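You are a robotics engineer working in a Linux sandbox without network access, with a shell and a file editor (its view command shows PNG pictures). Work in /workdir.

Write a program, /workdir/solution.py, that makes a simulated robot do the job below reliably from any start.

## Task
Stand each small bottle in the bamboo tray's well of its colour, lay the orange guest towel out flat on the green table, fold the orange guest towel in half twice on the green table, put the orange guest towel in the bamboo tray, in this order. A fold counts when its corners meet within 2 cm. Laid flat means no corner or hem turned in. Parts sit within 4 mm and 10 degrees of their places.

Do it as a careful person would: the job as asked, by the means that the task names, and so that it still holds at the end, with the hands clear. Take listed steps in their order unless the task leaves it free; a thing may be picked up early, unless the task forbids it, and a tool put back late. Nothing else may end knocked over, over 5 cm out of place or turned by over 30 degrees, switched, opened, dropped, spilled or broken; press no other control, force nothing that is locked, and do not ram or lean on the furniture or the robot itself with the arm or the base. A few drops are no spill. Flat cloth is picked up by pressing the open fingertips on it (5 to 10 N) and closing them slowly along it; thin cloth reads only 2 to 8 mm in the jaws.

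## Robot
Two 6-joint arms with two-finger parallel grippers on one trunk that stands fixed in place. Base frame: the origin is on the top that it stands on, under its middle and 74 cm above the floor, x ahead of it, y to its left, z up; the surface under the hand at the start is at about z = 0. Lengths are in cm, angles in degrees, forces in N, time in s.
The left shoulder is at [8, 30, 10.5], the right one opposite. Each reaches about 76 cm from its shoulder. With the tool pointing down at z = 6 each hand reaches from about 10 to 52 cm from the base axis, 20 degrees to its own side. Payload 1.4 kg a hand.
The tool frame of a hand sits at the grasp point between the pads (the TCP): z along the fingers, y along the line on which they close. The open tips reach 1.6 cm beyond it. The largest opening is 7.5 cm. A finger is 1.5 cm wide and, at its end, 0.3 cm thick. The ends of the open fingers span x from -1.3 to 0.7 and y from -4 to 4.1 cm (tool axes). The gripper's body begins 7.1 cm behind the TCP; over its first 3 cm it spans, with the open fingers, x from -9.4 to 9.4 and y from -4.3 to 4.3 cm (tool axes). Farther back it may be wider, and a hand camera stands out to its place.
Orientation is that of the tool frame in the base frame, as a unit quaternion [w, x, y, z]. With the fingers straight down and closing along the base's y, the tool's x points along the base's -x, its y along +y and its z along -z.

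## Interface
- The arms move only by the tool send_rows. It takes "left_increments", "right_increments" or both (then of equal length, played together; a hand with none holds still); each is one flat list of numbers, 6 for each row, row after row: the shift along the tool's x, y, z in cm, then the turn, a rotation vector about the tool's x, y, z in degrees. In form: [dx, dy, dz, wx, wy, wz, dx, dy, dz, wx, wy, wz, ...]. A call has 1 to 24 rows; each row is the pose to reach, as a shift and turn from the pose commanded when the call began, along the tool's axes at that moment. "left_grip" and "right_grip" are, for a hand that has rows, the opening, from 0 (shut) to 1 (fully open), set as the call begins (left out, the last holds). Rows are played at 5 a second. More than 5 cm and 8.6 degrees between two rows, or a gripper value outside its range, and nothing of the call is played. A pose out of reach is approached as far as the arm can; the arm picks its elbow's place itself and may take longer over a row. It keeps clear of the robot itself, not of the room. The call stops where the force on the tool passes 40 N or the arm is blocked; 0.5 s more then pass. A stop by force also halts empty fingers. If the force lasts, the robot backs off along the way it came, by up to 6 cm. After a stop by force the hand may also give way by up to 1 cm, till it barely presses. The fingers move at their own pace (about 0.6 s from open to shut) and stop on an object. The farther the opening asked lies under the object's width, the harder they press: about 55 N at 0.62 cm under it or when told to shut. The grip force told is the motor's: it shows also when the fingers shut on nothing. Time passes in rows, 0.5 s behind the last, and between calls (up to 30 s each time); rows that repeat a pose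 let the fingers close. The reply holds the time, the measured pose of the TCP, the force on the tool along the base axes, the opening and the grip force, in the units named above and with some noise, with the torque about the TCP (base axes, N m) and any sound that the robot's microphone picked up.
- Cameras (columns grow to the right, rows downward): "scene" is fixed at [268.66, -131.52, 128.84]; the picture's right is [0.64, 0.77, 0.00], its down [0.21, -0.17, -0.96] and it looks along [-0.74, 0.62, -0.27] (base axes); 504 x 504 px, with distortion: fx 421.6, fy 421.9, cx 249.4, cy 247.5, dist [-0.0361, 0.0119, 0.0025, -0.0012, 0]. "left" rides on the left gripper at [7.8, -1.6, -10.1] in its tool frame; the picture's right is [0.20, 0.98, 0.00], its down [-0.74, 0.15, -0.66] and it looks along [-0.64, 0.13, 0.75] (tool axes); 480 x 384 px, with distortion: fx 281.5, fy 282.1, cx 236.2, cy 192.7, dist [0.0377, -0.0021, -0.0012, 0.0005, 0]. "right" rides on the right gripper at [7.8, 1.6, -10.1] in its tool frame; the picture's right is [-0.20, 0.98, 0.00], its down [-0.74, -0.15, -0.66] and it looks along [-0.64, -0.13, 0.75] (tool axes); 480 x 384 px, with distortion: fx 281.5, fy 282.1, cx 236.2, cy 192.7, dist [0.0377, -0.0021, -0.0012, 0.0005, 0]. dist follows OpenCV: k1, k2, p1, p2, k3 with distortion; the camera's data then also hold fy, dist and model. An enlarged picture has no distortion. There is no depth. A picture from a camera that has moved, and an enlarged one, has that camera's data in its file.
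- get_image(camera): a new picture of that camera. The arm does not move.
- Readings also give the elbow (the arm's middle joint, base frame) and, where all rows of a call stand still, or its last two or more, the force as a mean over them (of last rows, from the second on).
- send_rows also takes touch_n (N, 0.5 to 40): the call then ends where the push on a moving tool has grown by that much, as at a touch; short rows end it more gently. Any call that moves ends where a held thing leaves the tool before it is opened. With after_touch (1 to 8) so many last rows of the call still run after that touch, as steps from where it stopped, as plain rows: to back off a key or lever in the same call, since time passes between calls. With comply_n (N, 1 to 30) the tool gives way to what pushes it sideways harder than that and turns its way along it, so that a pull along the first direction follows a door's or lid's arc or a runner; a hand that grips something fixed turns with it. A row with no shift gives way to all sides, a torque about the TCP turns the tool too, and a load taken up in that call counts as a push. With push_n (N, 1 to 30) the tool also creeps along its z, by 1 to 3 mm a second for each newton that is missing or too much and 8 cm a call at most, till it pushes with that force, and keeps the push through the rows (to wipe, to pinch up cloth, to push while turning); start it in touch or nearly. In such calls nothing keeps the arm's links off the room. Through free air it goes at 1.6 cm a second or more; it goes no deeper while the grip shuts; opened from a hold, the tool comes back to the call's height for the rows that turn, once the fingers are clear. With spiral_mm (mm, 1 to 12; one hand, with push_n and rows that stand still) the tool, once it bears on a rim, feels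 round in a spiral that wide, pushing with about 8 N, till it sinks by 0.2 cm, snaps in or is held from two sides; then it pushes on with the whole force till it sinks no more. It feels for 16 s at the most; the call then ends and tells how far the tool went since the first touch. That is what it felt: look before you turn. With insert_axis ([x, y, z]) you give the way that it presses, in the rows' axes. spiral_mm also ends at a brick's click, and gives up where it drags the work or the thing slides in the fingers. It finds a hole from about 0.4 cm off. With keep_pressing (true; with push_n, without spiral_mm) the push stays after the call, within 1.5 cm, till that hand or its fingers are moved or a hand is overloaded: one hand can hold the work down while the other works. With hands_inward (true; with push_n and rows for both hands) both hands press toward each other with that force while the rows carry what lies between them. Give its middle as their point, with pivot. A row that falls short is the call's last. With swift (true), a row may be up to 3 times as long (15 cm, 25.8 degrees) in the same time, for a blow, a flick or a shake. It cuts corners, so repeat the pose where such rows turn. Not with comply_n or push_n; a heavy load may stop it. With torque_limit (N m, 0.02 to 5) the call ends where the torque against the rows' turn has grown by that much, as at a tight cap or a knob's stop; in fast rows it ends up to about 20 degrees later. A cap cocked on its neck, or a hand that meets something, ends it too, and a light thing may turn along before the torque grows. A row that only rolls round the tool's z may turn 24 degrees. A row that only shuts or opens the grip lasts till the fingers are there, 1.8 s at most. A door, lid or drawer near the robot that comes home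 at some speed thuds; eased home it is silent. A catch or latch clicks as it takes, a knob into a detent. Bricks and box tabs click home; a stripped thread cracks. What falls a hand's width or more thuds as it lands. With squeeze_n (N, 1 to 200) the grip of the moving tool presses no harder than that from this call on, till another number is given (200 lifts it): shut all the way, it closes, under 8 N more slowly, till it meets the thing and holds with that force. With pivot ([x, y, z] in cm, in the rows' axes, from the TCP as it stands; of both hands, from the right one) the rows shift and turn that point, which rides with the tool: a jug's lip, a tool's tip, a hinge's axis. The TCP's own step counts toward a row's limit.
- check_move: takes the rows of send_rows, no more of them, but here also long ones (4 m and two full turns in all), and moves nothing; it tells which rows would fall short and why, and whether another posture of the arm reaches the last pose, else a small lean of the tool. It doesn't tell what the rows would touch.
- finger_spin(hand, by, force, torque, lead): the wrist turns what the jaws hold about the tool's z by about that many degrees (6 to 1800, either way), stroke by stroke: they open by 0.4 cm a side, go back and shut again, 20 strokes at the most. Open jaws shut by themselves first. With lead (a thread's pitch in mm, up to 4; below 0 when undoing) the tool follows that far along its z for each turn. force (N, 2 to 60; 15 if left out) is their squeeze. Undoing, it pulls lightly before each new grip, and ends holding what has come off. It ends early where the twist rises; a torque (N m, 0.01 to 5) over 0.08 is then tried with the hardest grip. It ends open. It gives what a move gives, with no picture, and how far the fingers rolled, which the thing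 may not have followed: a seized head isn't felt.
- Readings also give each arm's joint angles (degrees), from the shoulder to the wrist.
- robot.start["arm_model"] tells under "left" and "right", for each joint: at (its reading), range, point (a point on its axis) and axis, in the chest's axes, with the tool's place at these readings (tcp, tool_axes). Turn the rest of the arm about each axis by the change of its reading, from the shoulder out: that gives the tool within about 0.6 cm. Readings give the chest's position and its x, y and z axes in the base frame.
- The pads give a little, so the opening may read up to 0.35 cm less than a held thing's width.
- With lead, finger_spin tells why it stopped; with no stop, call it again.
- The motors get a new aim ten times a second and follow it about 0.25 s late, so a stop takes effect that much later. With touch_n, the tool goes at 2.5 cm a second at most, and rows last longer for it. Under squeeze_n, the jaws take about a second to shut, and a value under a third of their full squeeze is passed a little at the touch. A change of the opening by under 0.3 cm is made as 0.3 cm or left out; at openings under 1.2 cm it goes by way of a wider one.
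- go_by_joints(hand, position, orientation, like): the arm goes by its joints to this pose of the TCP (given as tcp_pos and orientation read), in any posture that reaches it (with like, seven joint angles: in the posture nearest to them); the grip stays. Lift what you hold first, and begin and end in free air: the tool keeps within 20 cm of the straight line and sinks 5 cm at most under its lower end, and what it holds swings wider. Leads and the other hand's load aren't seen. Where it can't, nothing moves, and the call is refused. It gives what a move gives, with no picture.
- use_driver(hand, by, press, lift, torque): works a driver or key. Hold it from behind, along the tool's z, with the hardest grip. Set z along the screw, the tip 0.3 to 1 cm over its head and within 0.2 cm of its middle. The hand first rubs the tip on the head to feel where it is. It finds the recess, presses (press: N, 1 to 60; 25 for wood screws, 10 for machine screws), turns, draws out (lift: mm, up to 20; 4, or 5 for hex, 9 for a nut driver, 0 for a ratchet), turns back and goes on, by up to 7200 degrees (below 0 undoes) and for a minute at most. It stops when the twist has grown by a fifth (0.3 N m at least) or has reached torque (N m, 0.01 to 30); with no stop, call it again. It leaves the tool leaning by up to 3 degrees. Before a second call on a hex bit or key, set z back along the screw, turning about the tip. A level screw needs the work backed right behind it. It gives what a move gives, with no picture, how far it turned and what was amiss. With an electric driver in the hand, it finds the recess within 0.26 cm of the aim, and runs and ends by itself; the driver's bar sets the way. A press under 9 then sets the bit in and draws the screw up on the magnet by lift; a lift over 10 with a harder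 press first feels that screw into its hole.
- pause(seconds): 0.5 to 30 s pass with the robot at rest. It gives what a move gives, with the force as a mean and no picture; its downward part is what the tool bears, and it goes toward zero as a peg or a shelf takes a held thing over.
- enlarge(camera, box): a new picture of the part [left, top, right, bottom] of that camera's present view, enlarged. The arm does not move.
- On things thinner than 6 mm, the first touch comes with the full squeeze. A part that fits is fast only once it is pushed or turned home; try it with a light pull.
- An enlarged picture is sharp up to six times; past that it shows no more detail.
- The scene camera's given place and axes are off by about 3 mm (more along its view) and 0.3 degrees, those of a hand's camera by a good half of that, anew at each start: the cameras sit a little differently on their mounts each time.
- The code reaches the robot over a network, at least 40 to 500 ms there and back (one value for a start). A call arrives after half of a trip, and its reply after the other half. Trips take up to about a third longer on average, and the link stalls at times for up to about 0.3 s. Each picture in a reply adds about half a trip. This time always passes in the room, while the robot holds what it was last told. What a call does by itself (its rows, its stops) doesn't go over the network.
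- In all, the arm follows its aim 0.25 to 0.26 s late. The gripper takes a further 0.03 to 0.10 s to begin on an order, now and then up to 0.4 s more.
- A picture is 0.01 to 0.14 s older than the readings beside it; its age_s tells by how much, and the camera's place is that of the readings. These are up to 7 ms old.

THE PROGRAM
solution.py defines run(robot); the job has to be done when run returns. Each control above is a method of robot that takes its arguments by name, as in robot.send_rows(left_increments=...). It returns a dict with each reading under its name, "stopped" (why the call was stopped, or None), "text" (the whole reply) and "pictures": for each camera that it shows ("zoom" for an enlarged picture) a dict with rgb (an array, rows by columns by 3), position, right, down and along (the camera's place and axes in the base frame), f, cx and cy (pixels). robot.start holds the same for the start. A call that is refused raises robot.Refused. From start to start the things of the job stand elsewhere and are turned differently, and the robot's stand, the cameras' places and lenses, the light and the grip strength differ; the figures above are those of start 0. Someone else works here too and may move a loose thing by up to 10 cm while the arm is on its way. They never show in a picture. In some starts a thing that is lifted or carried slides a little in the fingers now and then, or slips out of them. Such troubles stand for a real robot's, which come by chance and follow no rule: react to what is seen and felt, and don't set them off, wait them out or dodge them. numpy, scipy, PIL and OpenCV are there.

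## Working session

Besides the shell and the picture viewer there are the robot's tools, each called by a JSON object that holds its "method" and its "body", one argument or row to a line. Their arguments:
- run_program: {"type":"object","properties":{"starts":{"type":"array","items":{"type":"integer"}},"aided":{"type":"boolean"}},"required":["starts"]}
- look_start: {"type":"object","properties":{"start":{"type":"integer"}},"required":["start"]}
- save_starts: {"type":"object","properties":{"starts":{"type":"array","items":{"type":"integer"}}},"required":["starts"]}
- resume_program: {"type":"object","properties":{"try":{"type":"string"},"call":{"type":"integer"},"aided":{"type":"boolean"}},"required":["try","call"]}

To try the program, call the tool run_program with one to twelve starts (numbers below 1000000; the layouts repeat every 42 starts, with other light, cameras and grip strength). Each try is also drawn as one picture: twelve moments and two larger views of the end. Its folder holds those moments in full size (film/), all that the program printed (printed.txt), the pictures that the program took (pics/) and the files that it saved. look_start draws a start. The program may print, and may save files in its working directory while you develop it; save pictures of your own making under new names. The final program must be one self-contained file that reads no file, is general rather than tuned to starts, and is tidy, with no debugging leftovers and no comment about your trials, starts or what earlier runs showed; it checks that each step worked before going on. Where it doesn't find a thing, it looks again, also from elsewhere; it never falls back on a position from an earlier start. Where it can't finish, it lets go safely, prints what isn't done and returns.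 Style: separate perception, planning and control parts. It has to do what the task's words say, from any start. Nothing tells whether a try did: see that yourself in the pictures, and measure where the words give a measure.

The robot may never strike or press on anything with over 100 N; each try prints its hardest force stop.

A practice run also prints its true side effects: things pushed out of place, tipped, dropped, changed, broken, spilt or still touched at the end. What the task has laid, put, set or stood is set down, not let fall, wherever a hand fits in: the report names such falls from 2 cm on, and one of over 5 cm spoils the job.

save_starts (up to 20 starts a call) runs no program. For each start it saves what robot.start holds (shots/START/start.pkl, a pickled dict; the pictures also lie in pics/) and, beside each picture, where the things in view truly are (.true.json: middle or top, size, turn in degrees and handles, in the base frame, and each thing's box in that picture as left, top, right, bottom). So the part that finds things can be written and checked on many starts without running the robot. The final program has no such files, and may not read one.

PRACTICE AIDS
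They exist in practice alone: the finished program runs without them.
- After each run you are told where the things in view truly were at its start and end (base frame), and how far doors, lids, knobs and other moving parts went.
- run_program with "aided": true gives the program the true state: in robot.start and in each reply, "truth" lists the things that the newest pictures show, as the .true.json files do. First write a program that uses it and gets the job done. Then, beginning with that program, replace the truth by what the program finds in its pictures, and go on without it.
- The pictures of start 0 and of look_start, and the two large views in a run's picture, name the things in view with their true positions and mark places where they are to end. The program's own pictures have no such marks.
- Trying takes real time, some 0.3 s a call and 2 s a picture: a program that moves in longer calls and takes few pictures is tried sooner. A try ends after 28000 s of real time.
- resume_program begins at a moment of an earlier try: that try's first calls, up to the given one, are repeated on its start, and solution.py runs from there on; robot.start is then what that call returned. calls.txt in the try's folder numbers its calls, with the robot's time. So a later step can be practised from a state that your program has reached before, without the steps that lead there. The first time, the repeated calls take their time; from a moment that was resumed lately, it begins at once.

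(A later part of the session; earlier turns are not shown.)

```bash
cd /workdir && ls && wc -l src/* exp/*
```

```text
__pycache__
build.sh
cal0.pkl
cal0.py
cal1.py
cal2.pkl
col0.py
col3.pkl
dev.py
exp
kin0.py
lay.py
lib0.py
mont.py
mrun.py
off.py
per0.py
pics
pnp0.py
runs
shots
solution.py
src
start0
summ.py
t1.py
t10.py
t11.py
t2.py
t3.py
t4.py
t5.py
t6.py
t7.py
t8.py
t9.py
tcal.py
tcal2.py
tcal3.py
tcal4.py
tcal5.py
tcal6.py
tcal7.py
tcol.py
tcol2.py
tcol3.py
tmap.py
tr.py
view
  309 src/10_geometry.py
  307 src/20_perception.py
  101 src/22_map.py
   95 src/30_planning.py
  112 src/32_plan_bottles.py
   98 src/40_control.py
   48 src/45_skills.py
  140 src/50_survey.py
  194 src/55_bottles.py
   73 exp/common.py
   11 exp/e1.py
   14 exp/e2.py
   13 exp/e3.py
   19 exp/e4.py
    5 exp/e5.py
   15 exp/e6.py
   16 exp/e7.py
 1570 total
```

```bash
cd /workdir && cat src/0* src/10_geometry.py
```

```text
"""Stands the bottles in their wells, spreads the towel, folds it twice and puts it in the tray.

Lengths are in cm, angles in degrees, forces in N. The parts are: geometry, perception,
planning, control and the job itself.
"""
import itertools
from dataclasses import dataclass
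from typing import Callable

import cv2
import numpy as np
from scipy import ndimage
from scipy.optimize import least_squares
from scipy.sparse import csr_matrix
from scipy.sparse.csgraph import dijkstra
from scipy.spatial.transform import Rotation

HANDS = ("left", "right")
SIDE = {"left": 1, "right": -1}
OTHER = {"left": "right", "right": "left"}
UP = np.array([0.0, 0.0, 1.0])

BOTTLE_RADIUS, BOTTLE_HEIGHT, CAP_RADIUS = 1.4, 7.8, 1.1
LABEL_FOOT, LABEL_TOP = 2.6, 4.45
GREY_TRAY_FLOOR = 0.4
TRAY_LENGTH, TRAY_WIDTH, TRAY_TOP, TRAY_FLOOR = 33.6, 21.0, 2.6, 0.6
WELL_RADIUS, RING_RADIUS, WELL_PITCH, WELL_ROW_OFFSET = 1.52, 2.0, 4.1, 14.0
BED_OFFSET = 2.7


class Setback(Exception):
    """A step did not work out; the caller may look again and retry."""


# ======================================================================================
# Geometry: rotations, the arms' kinematics and clearances
# ======================================================================================

FINGERS_DOWN = np.diag([-1.0, 1.0, -1.0])
JOINT_LOW = np.array([-148.0, -88.0, 22.0, -88.0, -88.0, -118.0])
JOINT_HIGH = np.array([148.0, 118.0, 175.0, 88.0, 88.0, 118.0])
HOME = np.array([0.0, 24.9, 72.7, 82.3, 0.0, 0.0])
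JOINT_SOFTNESS = np.array([0.0, 0.07, 0.06, 0.2, 0.3, 0.0])
ERROR_SPREAD = np.array([0.7, 0.6, 0.6, 3, 2, 4] + [0.12] * 3 + [0.2] * 3 + [0.2] * 3 + [0.4])
SHOULDER_OFFSET, UPPER_ARM, WRIST_DROP = 2.0, 26.4, 7.4
FOREARM = np.array([24.5, 0.0, 6.0])
WRIST_TO_TCP = np.array([-4.4, 0.0, -16.62])
TIP_REACH, FULL_OPENING = 1.6, 7.5


def turn(axis, degrees):
    """Rotation matrices about the x, y or z axis (0, 1, 2) for any array of angles."""
    angle = np.radians(degrees)
    i, j = (axis + 1) % 3, (axis + 2) % 3
    matrix = np.zeros(np.shape(angle) + (3, 3))
    matrix[..., axis, axis] = 1
    matrix[..., i, i] = matrix[..., j, j] = np.cos(angle)
    matrix[..., j, i] = np.sin(angle)
    matrix[..., i, j] = -np.sin(angle)
    return matrix


def to_rotvec(matrix):
    return Rotation.from_matrix(matrix).as_rotvec(degrees=True)


def from_rotvec(degrees):
    return Rotation.from_rotvec(degrees, degrees=True).as_matrix()


def norm(vectors):
    return np.linalg.norm(vectors, axis=-1)


def unit(vectors):
    return vectors / np.maximum(norm(vectors), 1e-9)[..., None]


def heading(vector):
    return np.degrees(np.arctan2(vector[..., 1], vector[..., 0]))


def direction(degrees):
    return np.stack([np.cos(np.radians(degrees)), np.sin(np.radians(degrees))], -1)


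def across(vector):
    """The plane vector turned a quarter turn to the left."""
    return np.stack([-vector[..., 1], vector[..., 0]], -1)


def wrap(degrees):
    return (degrees + 180) % 360 - 180


def at_height(points, z):
    points = np.asarray(points, float)[..., :2]
    return np.concatenate([points, np.broadcast_to(z, points.shape[:-1])[..., None]], -1)


def tool_axes(yaw, lean=0.0):
    """Tool orientation with level jaws; the camera looks, and the fingers lean, toward yaw."""
    return turn(2, yaw) @ turn(1, -np.asarray(lean, float)) @ FINGERS_DOWN


def tool_reading(readings, hand):
    w, x, y, z = readings[hand + "_orientation"]
    return np.array(readings[hand + "_tcp_pos"], float), Rotation.from_quat([x, y, z, w]).as_matrix()


def picture_axes(picture):
    left, _, right = np.linalg.svd(np.column_stack([picture["right"], picture["down"], picture["along"]]))
    return left @ right


@dataclass
class Block:
    """An upright obstacle on the table, given by its height and the level distance from it."""
    height: float
    side_distance: Callable

    def distance(self, points):
        beside, above = self.side_distance(points), points[..., 2] - self.height
        return np.hypot(np.maximum(beside, 0), np.maximum(above, 0)) + np.minimum(np.maximum(beside, above), 0)


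@dataclass
class Bottle:
    """The middle of a bottle's foot and its axis: in the base frame, or in that of the hand that holds it."""
    foot: np.ndarray
    axis: np.ndarray

    def point(self, height):
        return self.foot + np.multiply.outer(height, self.axis)

    @property
    def cap(self):
        return self.point(BOTTLE_HEIGHT)

    @property
    def stands(self):
        return self.axis[2] > 0.95

    def block(self):
        spine = self.point(np.linspace(0, BOTTLE_HEIGHT, 1 if self.stands else 7))[:, :2]
        height = self.cap[2] if self.stands else max(self.foot[2], self.cap[2]) + BOTTLE_RADIUS
        return Block(height, lambda points: norm(points[..., None, :2] - spine).min(axis=-1) - BOTTLE_RADIUS)


def bottle_under(cap):
    return Bottle(cap - BOTTLE_HEIGHT * UP, UP)


MAST = np.array([[0, 0, 1, 7.0]] + [[-0.16 * z, 0, z, 4.0] for z in range(6, 60, 5)] + [[-9, 0, 63, 7.0]])


def sphere_gap(first, second):
    """Least gap between two sets of spheres (x, y, z, radius), for each leading index."""
    first, second = first[..., :, None, :], second[..., None, :, :]
    return (norm(first[..., :3] - second[..., :3]) - first[..., 3] - second[..., 3]).min(axis=(-2, -1))


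class Arm:
    """One arm's kinematics. Joints: swing, shoulder, elbow, wrist pitch, wrist lean, roll.

    The true angles differ from the motors' readings by offsets and by a sag under gravity, which
    the readings make up for in the home posture only, and the camera sits a little off its
    stated place. The calibration estimates these errors.
    """

    def __init__(self, hand, start):
        self.hand = hand
        self.side = SIDE[hand]
        self.base = np.array([6.0, 30.0 * self.side, 10.5])
        self.set_errors(np.zeros(len(ERROR_SPREAD)))
        place, axes = tool_reading(start, hand)
        picture = start["pictures"][hand]
        self.camera_place = (picture["position"] - place) @ axes
        self.camera_axes = axes.T @ picture_axes(picture)

    def set_errors(self, errors):
        """Takes the errors in units of ERROR_SPREAD."""
        self.errors = errors
        self.offsets, shift, self.mount_shift, self.mount_turn, sag = np.split(errors * ERROR_SPREAD, [6, 9, 12, 15])
        self.softness = JOINT_SOFTNESS * (1 + sag)
        self.shift = shift + self.read_pose(HOME)[0] - self.read_pose(HOME + self.deflection(HOME))[0]

    def deflection(self, joints):
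        """True angles less readings."""
        upper, fore, hand = np.moveaxis(np.radians(np.cumsum(joints[..., 1:4], -1) - [0, 90, 180]), -1, 0)
        wrist = -1.5 * np.sin(hand)
        elbow = wrist + 5.3 * np.cos(fore) + 1.5 * np.sin(fore)
        lean = -0.7 * np.sin(np.radians(joints[..., 4])) * np.cos(hand)
        torques = np.stack([0 * hand, elbow + 8.8 * np.sin(upper), elbow, wrist, lean, 0 * hand], -1)
        return self.offsets + self.softness * torques

    def true_links(self, joints):
        return [(place + self.shift, axes) for place, axes in self.links(joints + self.deflection(joints))]

    def links(self, angles):
        """Places and orientations along the arm, from the shoulder to the TCP."""
        angles = np.asarray(angles, float)
        swing = turn(2, angles[..., 0])
        upper = swing @ turn(1, angles[..., 1])
        fore = upper @ turn(1, angles[..., 2] - 90)
        wrist = fore @ turn(1, angles[..., 3] - 90)
        hand = wrist @ turn(0, angles[..., 4]) @ turn(2, angles[..., 5])
        shoulder = self.base + SHOULDER_OFFSET * swing[..., 0]
        elbow = shoulder + UPPER_ARM * upper[..., 2]
        pitch = elbow + fore @ FOREARM
        centre = pitch - WRIST_DROP * wrist[..., 2]
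        return [(shoulder, upper), (elbow, fore), (centre, wrist), (centre + hand @ WRIST_TO_TCP, hand @ FINGERS_DOWN)]

    def read_pose(self, joints):
        """The TCP's pose as the robot reckons it."""
        return self.links(joints)[-1]

    def pose(self, joints):
        """The TCP's true pose at these joint readings."""
        return self.true_links(joints)[-1]

    def camera(self, joints):
        place, axes = self.pose(joints)
        return (place + axes @ (self.camera_place + self.mount_shift),
                axes @ from_rotvec(self.mount_turn) @ self.camera_axes)

    def picture_joints(self, picture):
        axes = picture_axes(picture) @ self.camera_axes.T
        return self.read_joints(picture["position"] - axes @ self.camera_place, axes)

    def read_joints(self, place, axes):
        """Inverse of read_pose; out of reach, the elbow comes out beyond its range."""
        hand = axes @ FINGERS_DOWN
        centre = place - hand @ WRIST_TO_TCP - self.base
        swing = heading(centre)
        local = turn(2, -swing) @ hand
        pitch = np.arctan2(local[..., 0, 2], local[..., 2, 2])
        lean = -np.arcsin(np.clip(local[..., 1, 2], -1, 1))
        roll = np.arctan2(local[..., 1, 0], local[..., 1, 1])
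        out = norm(centre[..., :2]) - SHOULDER_OFFSET + WRIST_DROP * np.sin(pitch)
        up = centre[..., 2] + WRIST_DROP * np.cos(pitch)
        fore = norm(FOREARM)
        cosine = (out ** 2 + up ** 2 - UPPER_ARM ** 2 - fore ** 2) / (2 * UPPER_ARM * fore)
        bend = np.arccos(np.clip(cosine, -1, 1))
        shoulder = np.arctan2(out, up) - np.arctan2(fore * np.sin(bend), UPPER_ARM + fore * np.cos(bend))
        elbow = bend + np.arctan2(FOREARM[2], FOREARM[0]) - np.maximum(cosine - 1, 0)
        rest = np.stack([shoulder, elbow, pitch + np.pi - shoulder - elbow, lean, roll], -1)
        return np.concatenate([swing[..., None], np.degrees(rest)], -1)

    def solve(self, place, axes):
        """Joint readings at which the TCP truly has this pose."""
        angles = self.read_joints(place - self.shift, axes)
        return angles - self.deflection(angles - self.offsets)

    def reach(self, place, axes):
        """Like solve, but the fingers lean away from the shoulder as far as the joints need."""
        place = np.asarray(place, float)
        outward = turn(2, heading(place - self.base))
        leans = turn(1, -np.arange(0.0, 120.0)).reshape((-1,) + (1,) * (place.ndim - 1) + (3, 3))
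        joints = self.solve(place, outward @ leans @ np.swapaxes(outward, -1, -2) @ axes)
        least = np.minimum(self.joint_margin(joints), 2).argmax(axis=0)
        return np.take_along_axis(joints, least[None, ..., None], 0)[0]

    @staticmethod
    def joint_margin(joints):
        return np.minimum(joints - JOINT_LOW, JOINT_HIGH - joints).min(axis=-1)

    def spheres(self, joints, opening=FULL_OPENING, load=()):
        """Spheres covering the arm's links, its wrist and its hand with a load (tool frame)."""
        shoulder, elbow, wrist, tool = self.true_links(joints)
        jaw = opening / 2
        fingers = [[x, sign * (jaw + y), z, radius] for sign in (-1, 1) for x, y, z, radius in (
            (-0.2, 0.1, 1.0, 0.6), (-0.6, 0.4, -0.8, 1.0), (-1.4, 0.7, -3.2, 1.8),
            (-4.6, 0.3, -4.6, 1.6), (-8.0, 0.0, -5.4, 1.5))]
        body = [[-4.4, 0, -9.0, 4.8], [-4.4, 0, -13.0, 3.3], [3.0, -self.side, -11.0, 1.0], [*self.camera_place, 2.2]]

        def carried(frame, local):
            local = np.array(local, float)
            centres = frame[0][..., None, :] + local[:, :3] @ np.swapaxes(frame[1], -1, -2)
            return at_radius(centres, local[:, 3])

        post = carried(shoulder, [[0, 0, z, 4.3 if z == 0 else 3.5] for z in (0, 5, 10, 15, 20, 26)])
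        foot = np.array([[0, 0, 4.0, 5.4], [0, 6.5, 0, 5.6], [0, -6.5, 0, 5.6]]) + [*self.base[:2], 0, 0]
        foot = np.broadcast_to(foot, post.shape[:-2] + foot.shape)
        fore = carried(elbow, [[x, 0, 6, 3.5] for x in (0, 6, 12, 18)] + [[*FOREARM, 4.0]])
        motors = carried(wrist, [[0, 0, 1.5, 3.8], [5.5, 0, 0, 3.8]])
        return np.concatenate([foot, post, fore], -2), motors, carried(tool, fingers + body + list(load))

    def all_spheres(self, joints, opening=FULL_OPENING):
        return np.concatenate(self.spheres(joints, opening), -2)

    def clearance(self, joints, blocks=(), neighbour=None, opening=FULL_OPENING, load=(), floor=0.0):
        """Least gap to the arm itself, the mast, the other arm's spheres, blocks and a floor."""
        links, motors, hand = self.spheres(joints, opening, load)
        front = np.concatenate([motors, hand], -2)
        moving = np.concatenate([links[..., 5:, :], front], -2)
        gaps = [sphere_gap(hand, links), sphere_gap(motors, links[..., :9, :]), sphere_gap(moving, MAST),
                (front[..., 2] - front[..., 3]).min(-1) - floor,
                ((self.links(joints)[2][0] - self.base)[..., :2] * direction(joints[..., 0])).sum(-1) - 4]
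        if neighbour is not None:
            gaps.append(sphere_gap(moving, neighbour))
        gaps += [(block.distance(front) - front[..., 3]).min(-1) for block in blocks]
        return np.min(gaps, axis=0)


def at_radius(centres, radii):
    return np.concatenate([centres, np.broadcast_to(radii, centres.shape[:-1])[..., None]], -1)

cat: 'src/0*': No such file or directory
```

```bash
cd /workdir && cat src/20_perception.py src/22_map.py
```

```text
# ======================================================================================
# Perception: pictures, bottles, wells and the calibration from them
# ======================================================================================

LOG_CHANNELS = np.array([[1 / 3, -0.5, 1.0], [1 / 3, 1.0, 0.0], [1 / 3, -0.5, -1.0]], np.float32)
TABLE_SHADE = np.array([-0.5, 0.185, 0.075])
COLOURS = {"yellow": (33, 68, 0.56), "green": (92, 150, 0.46), "blue": (200, 245, 0.38),
           "purple": (255, 305, 0.36), "pink": (310, 360, 0.18)}
SHADES = {**COLOURS, "table": (66, 150, 0.12, 0.4, 0.3), "towel": (4, 31, 0.45), "bamboo": (31, 52, 0.3),
          "label": (-1, 70, -1, 0.25, 0.55)}
PICTURE_SIZE = np.array([480, 384])


def to_hsv(image):
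    return cv2.cvtColor(image, cv2.COLOR_RGB2HSV).transpose(2, 0, 1)


def shade_mask(hsv, hue_low, hue_high, least_saturation, most_saturation=1.1, least_value=0.15):
    hue, saturation, value = hsv
    return ((hue > hue_low) & (hue < hue_high) & (saturation > least_saturation)
            & (saturation < most_saturation) & (value > least_value))


class Camera:
    """A hand's camera; it keeps the white balance that it finds from the table's colour."""

    def __init__(self, arm, picture):
        self.arm = arm
        self.lens = np.array([[picture["f"], 0, picture["cx"]], [0, picture["fy"], picture["cy"]], [0, 0, 1.0]])
        self.distortion = np.array(picture["dist"], float)
        self.table = TABLE_SHADE

    def balanced(self, rgb):
        """The picture with its brightness, warmth and strength of colour set by the table's."""
        logs = np.log((rgb.astype(np.float32) + 3) / 258) @ LOG_CHANNELS
        light, green, warm = np.moveaxis(cv2.blur(logs, (5, 5)), -1, 0)
        table = (light > -1.2) & (green > 0.075) & (green < 0.33) & (np.abs(warm - TABLE_SHADE[2]) < 0.27)
        if table.mean() > 0.04:
            self.table = np.median(logs[table], axis=0)
        strength = np.clip(TABLE_SHADE[1] / self.table[1], 0.75, 1.8)
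        logs = (logs - self.table) * [1, strength, strength] + TABLE_SHADE
        return np.exp(logs @ np.linalg.inv(LOG_CHANNELS)).astype(np.float32)

    def project(self, pose, points):
        local = (np.asarray(points, float) - pose[0]) @ pose[1]
        x, y = np.moveaxis(local[..., :2] / np.maximum(local[..., 2:], 1e-3), -1, 0)
        k1, k2, p1, p2, k3 = self.distortion
        square = np.minimum(x * x + y * y, 2.0)
        radial = 1 + square * (k1 + square * (k2 + square * k3))
        bent = np.stack([x * radial + 2 * p1 * x * y + p2 * (square + 2 * x * x),
                         y * radial + 2 * p2 * x * y + p1 * (square + 2 * y * y)], -1)
        bent[(local[..., 2] < 1) | (square >= 2.0)] = 9.0
        return bent * np.diag(self.lens)[:2] + self.lens[:2, 2]


class View:
    """One picture; its pose follows the arm's calibration as that improves."""

    def __init__(self, camera, picture):
        self.camera = camera
        self.joints = camera.arm.picture_joints(picture)
        self.image = camera.balanced(picture["rgb"])
        self.hsv = to_hsv(cv2.GaussianBlur(self.image, (0, 0), 0.7))

    @property
    def pose(self):
        return self.camera.arm.camera(self.joints)

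    def mask(self, shade):
        mask = shade_mask(self.hsv, *SHADES[shade])
        if shade in ("yellow", "bamboo"):
            mask &= (self.hsv[0] + 45 * self.hsv[1] > 74) == (shade == "yellow")
        return mask.astype(np.float32)

    def project(self, points):
        return self.camera.project(self.pose, points)

    def on_plane(self, pixels, z):
        place, axes = self.pose
        flat = cv2.undistortPoints(np.array(pixels, float).reshape(-1, 1, 2), self.camera.lens, self.camera.distortion)
        rays = np.column_stack([flat[:, 0], np.ones(len(flat))]) @ axes.T
        points = place + rays * (z - place[2]) / np.minimum(rays[:, 2:], -1e-3)
        return points.reshape(np.shape(pixels)[:-1] + (3,))

    def sample(self, layer, points):
        """The layer's values where these points appear; zero outside the picture."""
        pixels = self.project(points).astype(np.float32)
        rows = pixels.reshape(len(pixels), -1, 2)
        return cv2.remap(layer, rows[..., 0], rows[..., 1], cv2.INTER_LINEAR).reshape(pixels.shape[:-1] + layer.shape[2:])

    def patches(self, shade, z, least_pixels=12):
        """Where the patches of a shade lie on a level plane, within the arms' reach."""
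        joined = cv2.dilate(self.mask(shade).astype(np.uint8), np.ones((5, 5), np.uint8))
        count, labels, _, centres = cv2.connectedComponentsWithStats(joined)
        sizes = np.bincount(labels.ravel(), self.mask(shade).ravel(), count)
        places = [self.on_plane(centres[i], z) for i in np.argsort(-sizes)[:4] if sizes[i] >= least_pixels]
        return [place for place in places if 0 < place[0] < 70 and abs(place[1]) < 75]


def plane_grid(centre, reach, step, z):
    ticks = np.arange(-reach, reach + step / 2, step)
    return at_height(np.stack(np.meshgrid(centre[0] + ticks, centre[1] + ticks, indexing="ij"), -1), z)


def disc_kernel(inner, outer, step):
    ticks = np.arange(-round(outer / step), round(outer / step) + 1) * step
    radii = np.hypot(*np.meshgrid(ticks, ticks))
    kernel = ((radii >= inner) & (radii <= outer)).astype(np.float32)
    return kernel / kernel.sum()


def fit_circle(view, centre, radius, usable=None, rays=48):
    """Moves a level circle onto the edge near it; gives its centre and the share of it that fits."""
    spokes = at_height(direction(np.arange(rays) * 360 / rays), 0)
    model = np.column_stack([spokes[:, :2], np.ones(rays)])
    growth, index = 0.0, np.arange(rays)
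    for reach in (0.3, 0.24, 0.22):
        ticks = np.linspace(-reach, reach, 25)
        profile = view.sample(view.image, centre + spokes[:, None] * (radius + growth + ticks)[:, None])
        slope = norm(ndimage.gaussian_filter1d(profile, 1.5, axis=1, order=1))
        peak = slope[:, 1:-1].argmax(axis=1) + 1
        before, top, after = (slope[index, peak + k] for k in (-1, 0, 1))
        between = np.clip(0.5 * (before - after) / np.minimum(before - 2 * top + after, -1e-9), -1, 1)
        misses = ticks[peak] + between * (ticks[1] - ticks[0])
        valid = (top >= before) & (top >= after) & (profile.max(axis=2).min(axis=1) > 0.02)
        if usable is not None:
            valid &= usable(centre, spokes)
        change = np.zeros(3)
        for tolerance in (reach, 0.12, 0.06, 0.05):
            weights = valid * np.minimum(top / (np.median(top) + 1e-9), 1) / (1 + ((misses - model @ change) / tolerance) ** 2)
            change = np.linalg.solve(model.T @ (model * weights[:, None]) + np.diag([0.01, 0.01, 2.0]),
                                     model.T @ (weights * misses) - [0, 0, 2.0 * growth])
        centre, growth = centre + [change[0], change[1], 0], growth + change[2]
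    return centre, np.mean(valid & (np.abs(misses - model @ change) < 0.07))


def find_cap(view, colour, z, near=None, reach=6.0):
    """The centre of the cap of a standing bottle, whose top is at this height, or None."""
    mask = view.mask(colour)
    brightness = mask * view.hsv[2]
    spokes = at_height(direction(np.arange(0, 360, 15)), 0)
    found = []
    for centre in view.patches(colour, z, 40) if near is None else [near]:
        grid = plane_grid(centre, reach, 0.1, z)
        places = grid[cv2.filter2D(view.sample(mask, grid), -1, disc_kernel(0, 0.9, 0.1)) > 0.93][:30000]
        if len(places):
            inner, outer = (view.sample(brightness, places[:, None] + spokes * (CAP_RADIUS + by)) for by in (-0.17, 0.17))
            away = spokes[:, :2] @ ((places - view.pose[0])[:, :2] / (view.pose[0][2] - z)).T
            clear_behind = 1 - (view.sample(mask, places[:, None] + spokes * 1.5) * np.clip(away.T * 4 - 0.8, 0, 1)).mean(axis=1) * 4
            scores = np.clip((inner - outer) / inner.mean(axis=1)[:, None] / 0.15, -1, 1).mean(axis=1) + clear_behind + inner.mean(axis=1)
            found.append((scores.max(), places[scores.argmax()]))
    if not found:
        return None
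    centre, share = fit_circle(view, max(found, key=lambda entry: entry[0])[1], CAP_RADIUS)
    rim = view.sample(view.hsv[2], centre + spokes * (CAP_RADIUS + 0.4))
    return centre if share > 0.6 and rim.min() > 0 else None


def find_well(view, colour, near=None, reach=4.0, least_share=0.7):
    """The centre of the mouth of the well with a ring of this colour, or None."""
    mask = view.mask(colour)
    found = []
    for centre in view.patches(colour, TRAY_TOP) if near is None else [near]:
        grid = plane_grid(centre, reach + RING_RADIUS, 0.1, TRAY_TOP)
        seen = view.sample(mask, grid)
        scores = (cv2.filter2D(seen, -1, disc_kernel(WELL_RADIUS + 0.1, RING_RADIUS - 0.1, 0.1), borderType=0)
                  - cv2.filter2D(seen, -1, disc_kernel(0, WELL_RADIUS - 0.2, 0.1), borderType=0))
        found.append((scores.max(), grid.reshape(-1, 3)[scores.argmax()]))
    score, centre = max(found, key=lambda entry: entry[0], default=(0, None))
    if score < 0.35:
        return None

    def open_rim(centre, spokes):
        return ((view.sample(mask, centre + spokes * (WELL_RADIUS + 0.25)) > 0.2)
                & (view.sample(mask, centre + spokes * (WELL_RADIUS - 0.3)) < 0.5))

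    centre, share = fit_circle(view, centre, WELL_RADIUS, open_rim)
    return centre if share > least_share else None


def measure_slide(before, after, held):
    """How far a held bottle has slid down between two views, by its label; None if it has also tilted."""
    arm = before.camera.arm
    facing = unit(arm.camera_place - held.axis * (arm.camera_place @ held.axis))
    surface = BOTTLE_RADIUS * direction(np.arange(-45, 46, 5)) @ [facing, np.cross(held.axis, facing)]
    step, highest = 0.05, LABEL_TOP + 0.8

    def unwrapped(view, top, bottom):
        place, axes = arm.pose(view.joints)
        points = place + (held.point(np.arange(top, bottom, -step))[:, None] + surface) @ axes.T
        return cv2.GaussianBlur(view.sample(view.image.min(axis=2), points), (0, 0), 1.5)

    scores = cv2.matchTemplate(unwrapped(after, highest + 0.5, -1.5), unwrapped(before, highest, LABEL_FOOT - 0.4),
                               cv2.TM_CCOEFF_NORMED)[:, 0]
    return scores.argmax() * step - 0.5 if scores.max() > 0.6 else None


def triangulate(origins, targets):
    """The point nearest to the lines of sight, and its distance from each."""
    rays = unit(targets - origins)
    squash = np.eye(3) - rays[:, :, None] * rays[:, None]
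    point = np.linalg.lstsq(squash.sum(axis=0), np.einsum("nij,nj->i", squash, origins), rcond=None)[0]
    return point, norm(np.einsum("nij,nj->ni", squash, point - origins))


def find_standing_bottle(views, colour, near):
    """The bottle near a place, if several views agree on a cap at the height of one that stands."""
    cap, reach = at_height(near, BOTTLE_HEIGHT + GREY_TRAY_FLOOR), 10.0
    for _ in range(2):
        seen = [(view.pose[0], find_cap(view, colour, cap[2], cap, reach)) for view in views]
        seen = np.array([pair for pair in seen if pair[1] is not None])
        if len(seen) < 2:
            return None
        cap, misses = triangulate(seen[:, 0], seen[:, 1])
        while misses.max() > 0.35 and len(seen) > 2:
            seen = np.delete(seen, misses.argmax(), axis=0)
            cap, misses = triangulate(seen[:, 0], seen[:, 1])
        levels = np.array([0.0, GREY_TRAY_FLOOR, TRAY_FLOOR, TRAY_TOP]) + BOTTLE_HEIGHT
        level = levels[np.abs(levels - cap[2]).argmin()]
        if misses.max() > 0.35 or abs(level - cap[2]) > 1.0:
            return None
        cap, reach = at_height(cap, level), 2.5
    return bottle_under(cap)


def find_lying_bottle(views, colour, near):
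    """The bottle near a place, matched by its coloured head and its label as they look from above."""
    step, height = 0.2, BOTTLE_RADIUS + 0.3
    grid = plane_grid(near, 12, step, height)
    heads, labels = (np.mean([view.sample(view.mask(shade), grid) for view in views], axis=0) for shade in (colour, "label"))
    offsets = plane_grid((0, 0), 5, step, 0)[..., :2]
    found = []
    for yaw in range(0, 360, 4):
        length, side = offsets @ direction(yaw) + BOTTLE_HEIGHT / 2, np.abs(offsets @ across(direction(yaw)))
        within = side < np.where(length > 6.2, CAP_RADIUS, BOTTLE_RADIUS)
        foot, label, head = (within & (length > low) & (length < high)
                             for low, high in itertools.pairwise((0, LABEL_FOOT, LABEL_TOP, BOTTLE_HEIGHT)))
        kernel = np.where(head, 1.0, np.where(foot, 0.2, -0.5)) / head.sum()
        scores = cv2.filter2D(heads, -1, kernel, borderType=0) + cv2.filter2D(labels, -1, 0.4 * label / label.sum(), borderType=0)
        axis = at_height(direction(yaw), 0)
        found.append((scores.max(), Bottle(grid.reshape(-1, 3)[scores.argmax()] - axis * BOTTLE_HEIGHT / 2, axis)))
    score, bottle = max(found, key=lambda entry: entry[0])
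    return bottle if score > 0.55 else None


@dataclass
class Sighting:
    view: View
    name: tuple
    pixel: np.ndarray
    height: float

    def place(self):
        return self.view.on_plane(self.pixel, self.height)


def sight_landmarks(view):
    """The wells and the caps of the bottles in the grey tray that this view shows."""
    places = {}
    for colour in COLOURS:
        places["well", colour] = find_well(view, colour)
        places["cap", colour] = find_cap(view, colour, GREY_TRAY_FLOOR + BOTTLE_HEIGHT)
    return [Sighting(view, name, view.project(place), place[2]) for name, place in places.items() if place is not None]


def agreed_places(sightings):
    """For each landmark, the place that lies nearest to all its sightings."""
    places = {}
    for name in {sighting.name for sighting in sightings}:
        seen = np.array([sighting.place() for sighting in sightings if sighting.name == name])
        places[name] = seen[np.minimum(norm(seen[:, None] - seen), 8).sum(axis=1).argmin()]
    return places


def calibrate(arms, sightings):
    """Fits joint offsets, camera mounts and landmarks; gives the landmarks and each miss in pixels."""
    guess = agreed_places(sightings)
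    names = sorted(guess)
    which = np.array([names.index(sighting.name) for sighting in sightings])
    heights = np.array([guess[name][2] for name in names])
    unknowns = len(ERROR_SPREAD) * len(arms)
    groups = []
    for arm in arms:
        own = [i for i, sighting in enumerate(sightings) if sighting.view.camera.arm is arm]
        if own:
            groups.append((sightings[own[0]].view.camera, own, np.array([sightings[i].view.joints for i in own])))
    pixels = np.array([sighting.pixel for sighting in sightings])

    def landmarks(values):
        return at_height(values[unknowns:].reshape(-1, 2), heights)

    def misses(values):
        for arm, errors in zip(arms, values[:unknowns].reshape(len(arms), -1)):
            arm.set_errors(errors)
        shown = np.zeros_like(pixels)
        for camera, own, joints in groups:
            place, axes = camera.arm.camera(joints)
            shown[own] = camera.project((place[:, None], axes), landmarks(values)[which[own], None])[:, 0]
        return shown - pixels

    values = np.concatenate([arm.errors for arm in arms] + [guess[name][:2] for name in names])
    for tolerance in (40.0, 15.0, 5.0, 2.0, 1.2, 1.2):
        weights = 0.8 / max(tolerance / 4, 1) / np.sqrt(1 + (norm(misses(values)) / tolerance) ** 2)
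        values = least_squares(lambda tried: np.concatenate([(misses(tried) * weights[:, None]).ravel(),
                                                             tried[:unknowns]]), values, max_nfev=8).x
    return dict(zip(names, landmarks(values))), norm(misses(values))


MAP_STEP, MAP_ORIGIN = 0.5, np.array([-6.0, -84.0])
MAP_CELLS = at_height(MAP_ORIGIN + np.moveaxis(np.indices((150, 345)), 0, -1) * MAP_STEP, 0)


def round_kernel(radius):
    return cv2.getStructuringElement(cv2.MORPH_ELLIPSE, (2 * radius + 1, 2 * radius + 1))


def closed(mask, radius):
    return cv2.morphologyEx(mask.astype(np.uint8), cv2.MORPH_CLOSE, round_kernel(radius)) > 0


def opened(mask, radius):
    return cv2.morphologyEx(mask.astype(np.uint8), cv2.MORPH_OPEN, round_kernel(radius)) > 0


def largest_part(mask):
    labels, count = ndimage.label(mask)
    return labels == 1 + np.bincount(labels.ravel())[1:].argmax() if count else mask


def distance_from(mask):
    """A function that gives the level distance of points from the marked cells; negative inside."""
    field = np.full(mask.shape, 99.0)
    if mask.any():
        field = (ndimage.distance_transform_edt(~mask) - ndimage.distance_transform_edt(mask) + mask - 0.5) * MAP_STEP

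    def lookup(points):
        cells = (np.asarray(points)[..., :2] - MAP_ORIGIN) / MAP_STEP
        return ndimage.map_coordinates(field, cells.reshape(-1, 2).T, order=1, mode="nearest").reshape(cells.shape[:-1])

    return lookup


class TableMap:
    """The table from above: what is bare, what the towel covers and where other things stand."""

    def __init__(self, views):
        bare = np.zeros(MAP_CELLS.shape[:2], bool)
        towel, bamboo = np.zeros((2,) + bare.shape)
        for view in views:
            rays = view.pose[0] - MAP_CELLS
            steep = rays[..., 2] / norm(rays) > 0.45
            bare |= steep & (view.sample(view.mask("table"), MAP_CELLS) > 0.9)
            towel += steep * view.sample(view.mask("towel"), MAP_CELLS)
            bamboo += steep * view.sample(view.mask("bamboo"), MAP_CELLS)
        self.towel = largest_part(opened((towel > 0.5 + bamboo) & ~bare, 2))
        free = closed(opened(closed(bare | self.towel, 2), 4), 2)
        top = np.zeros(free.shape, np.uint8)
        cv2.fillConvexPoly(top, cv2.convexHull(cv2.findNonZero(free.astype(np.uint8))), 1)
        self.room = distance_from(~free)
        self.inside = distance_from(top == 0)
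        self.clutter = Block(TRAY_TOP, distance_from(opened((top > 0) & ~free, 2)))
        self.heap = Block(7.0, distance_from(self.towel))


class Tray:
    """The bamboo tray, placed by its row of wells; `along` points from the wells to the bed."""

    def __init__(self, wells, views):
        self.wells = dict(wells)
        places = np.array(list(wells.values()))[:, :2]
        middle = places.mean(axis=0)
        sides = np.outer([1, -1], across(np.linalg.svd(places - middle)[2][0]))
        probes = at_height(middle + sides[:, None] * np.arange(5, 25)[:, None], TRAY_FLOOR)
        self.along = sides[sum(view.sample(view.mask("bamboo"), probes).sum(axis=1) for view in views).argmax()]
        self.centre = middle + WELL_ROW_OFFSET * self.along
        self.bed = self.centre + BED_OFFSET * self.along
        self.block = Block(TRAY_TOP, self.side_distance)

    def local(self, points):
        return (points[..., :2] - self.centre) @ np.column_stack([self.along, across(self.along)])

    def side_distance(self, points):
        beyond = np.abs(self.local(points)) - [TRAY_LENGTH / 2, TRAY_WIDTH / 2]
        return norm(np.maximum(beyond, 0)) + np.minimum(beyond.max(axis=-1), 0)


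def looks_bare(view, spot):
    points = plane_grid(spot, 2.5, 0.5, 0)
    return view.sample(view.mask("towel") + view.mask("bamboo") / 5, points).mean() < 0.08


def fit_plane_move(pairs):
    """The turn and shift on which most (before, after) pairs of points agree, as a function, or None."""
    def fitted(before, after):
        before, after = before @ [1, 1j], after @ [1, 1j]
        twist = np.exp(1j * np.angle(np.sum((after - after.mean()) * np.conj(before - before.mean()))))

        def move(points):
            moved = (points[..., :2] @ [1, 1j] - before.mean()) * twist + after.mean()
            return np.stack([moved.real, moved.imag], -1)

        return move

    votes = [norm(fitted(*np.stack(two, 1))(pairs[:, 0]) - pairs[:, 1]) < 0.5
             for two in itertools.combinations(pairs, 2) if norm(two[0][0] - two[1][0]) > 6]
    agreed = pairs[max(votes, key=np.sum, default=np.zeros(len(pairs), bool))]
    return fitted(agreed[:, 0], agreed[:, 1]) if len(agreed) > 3 else None
```

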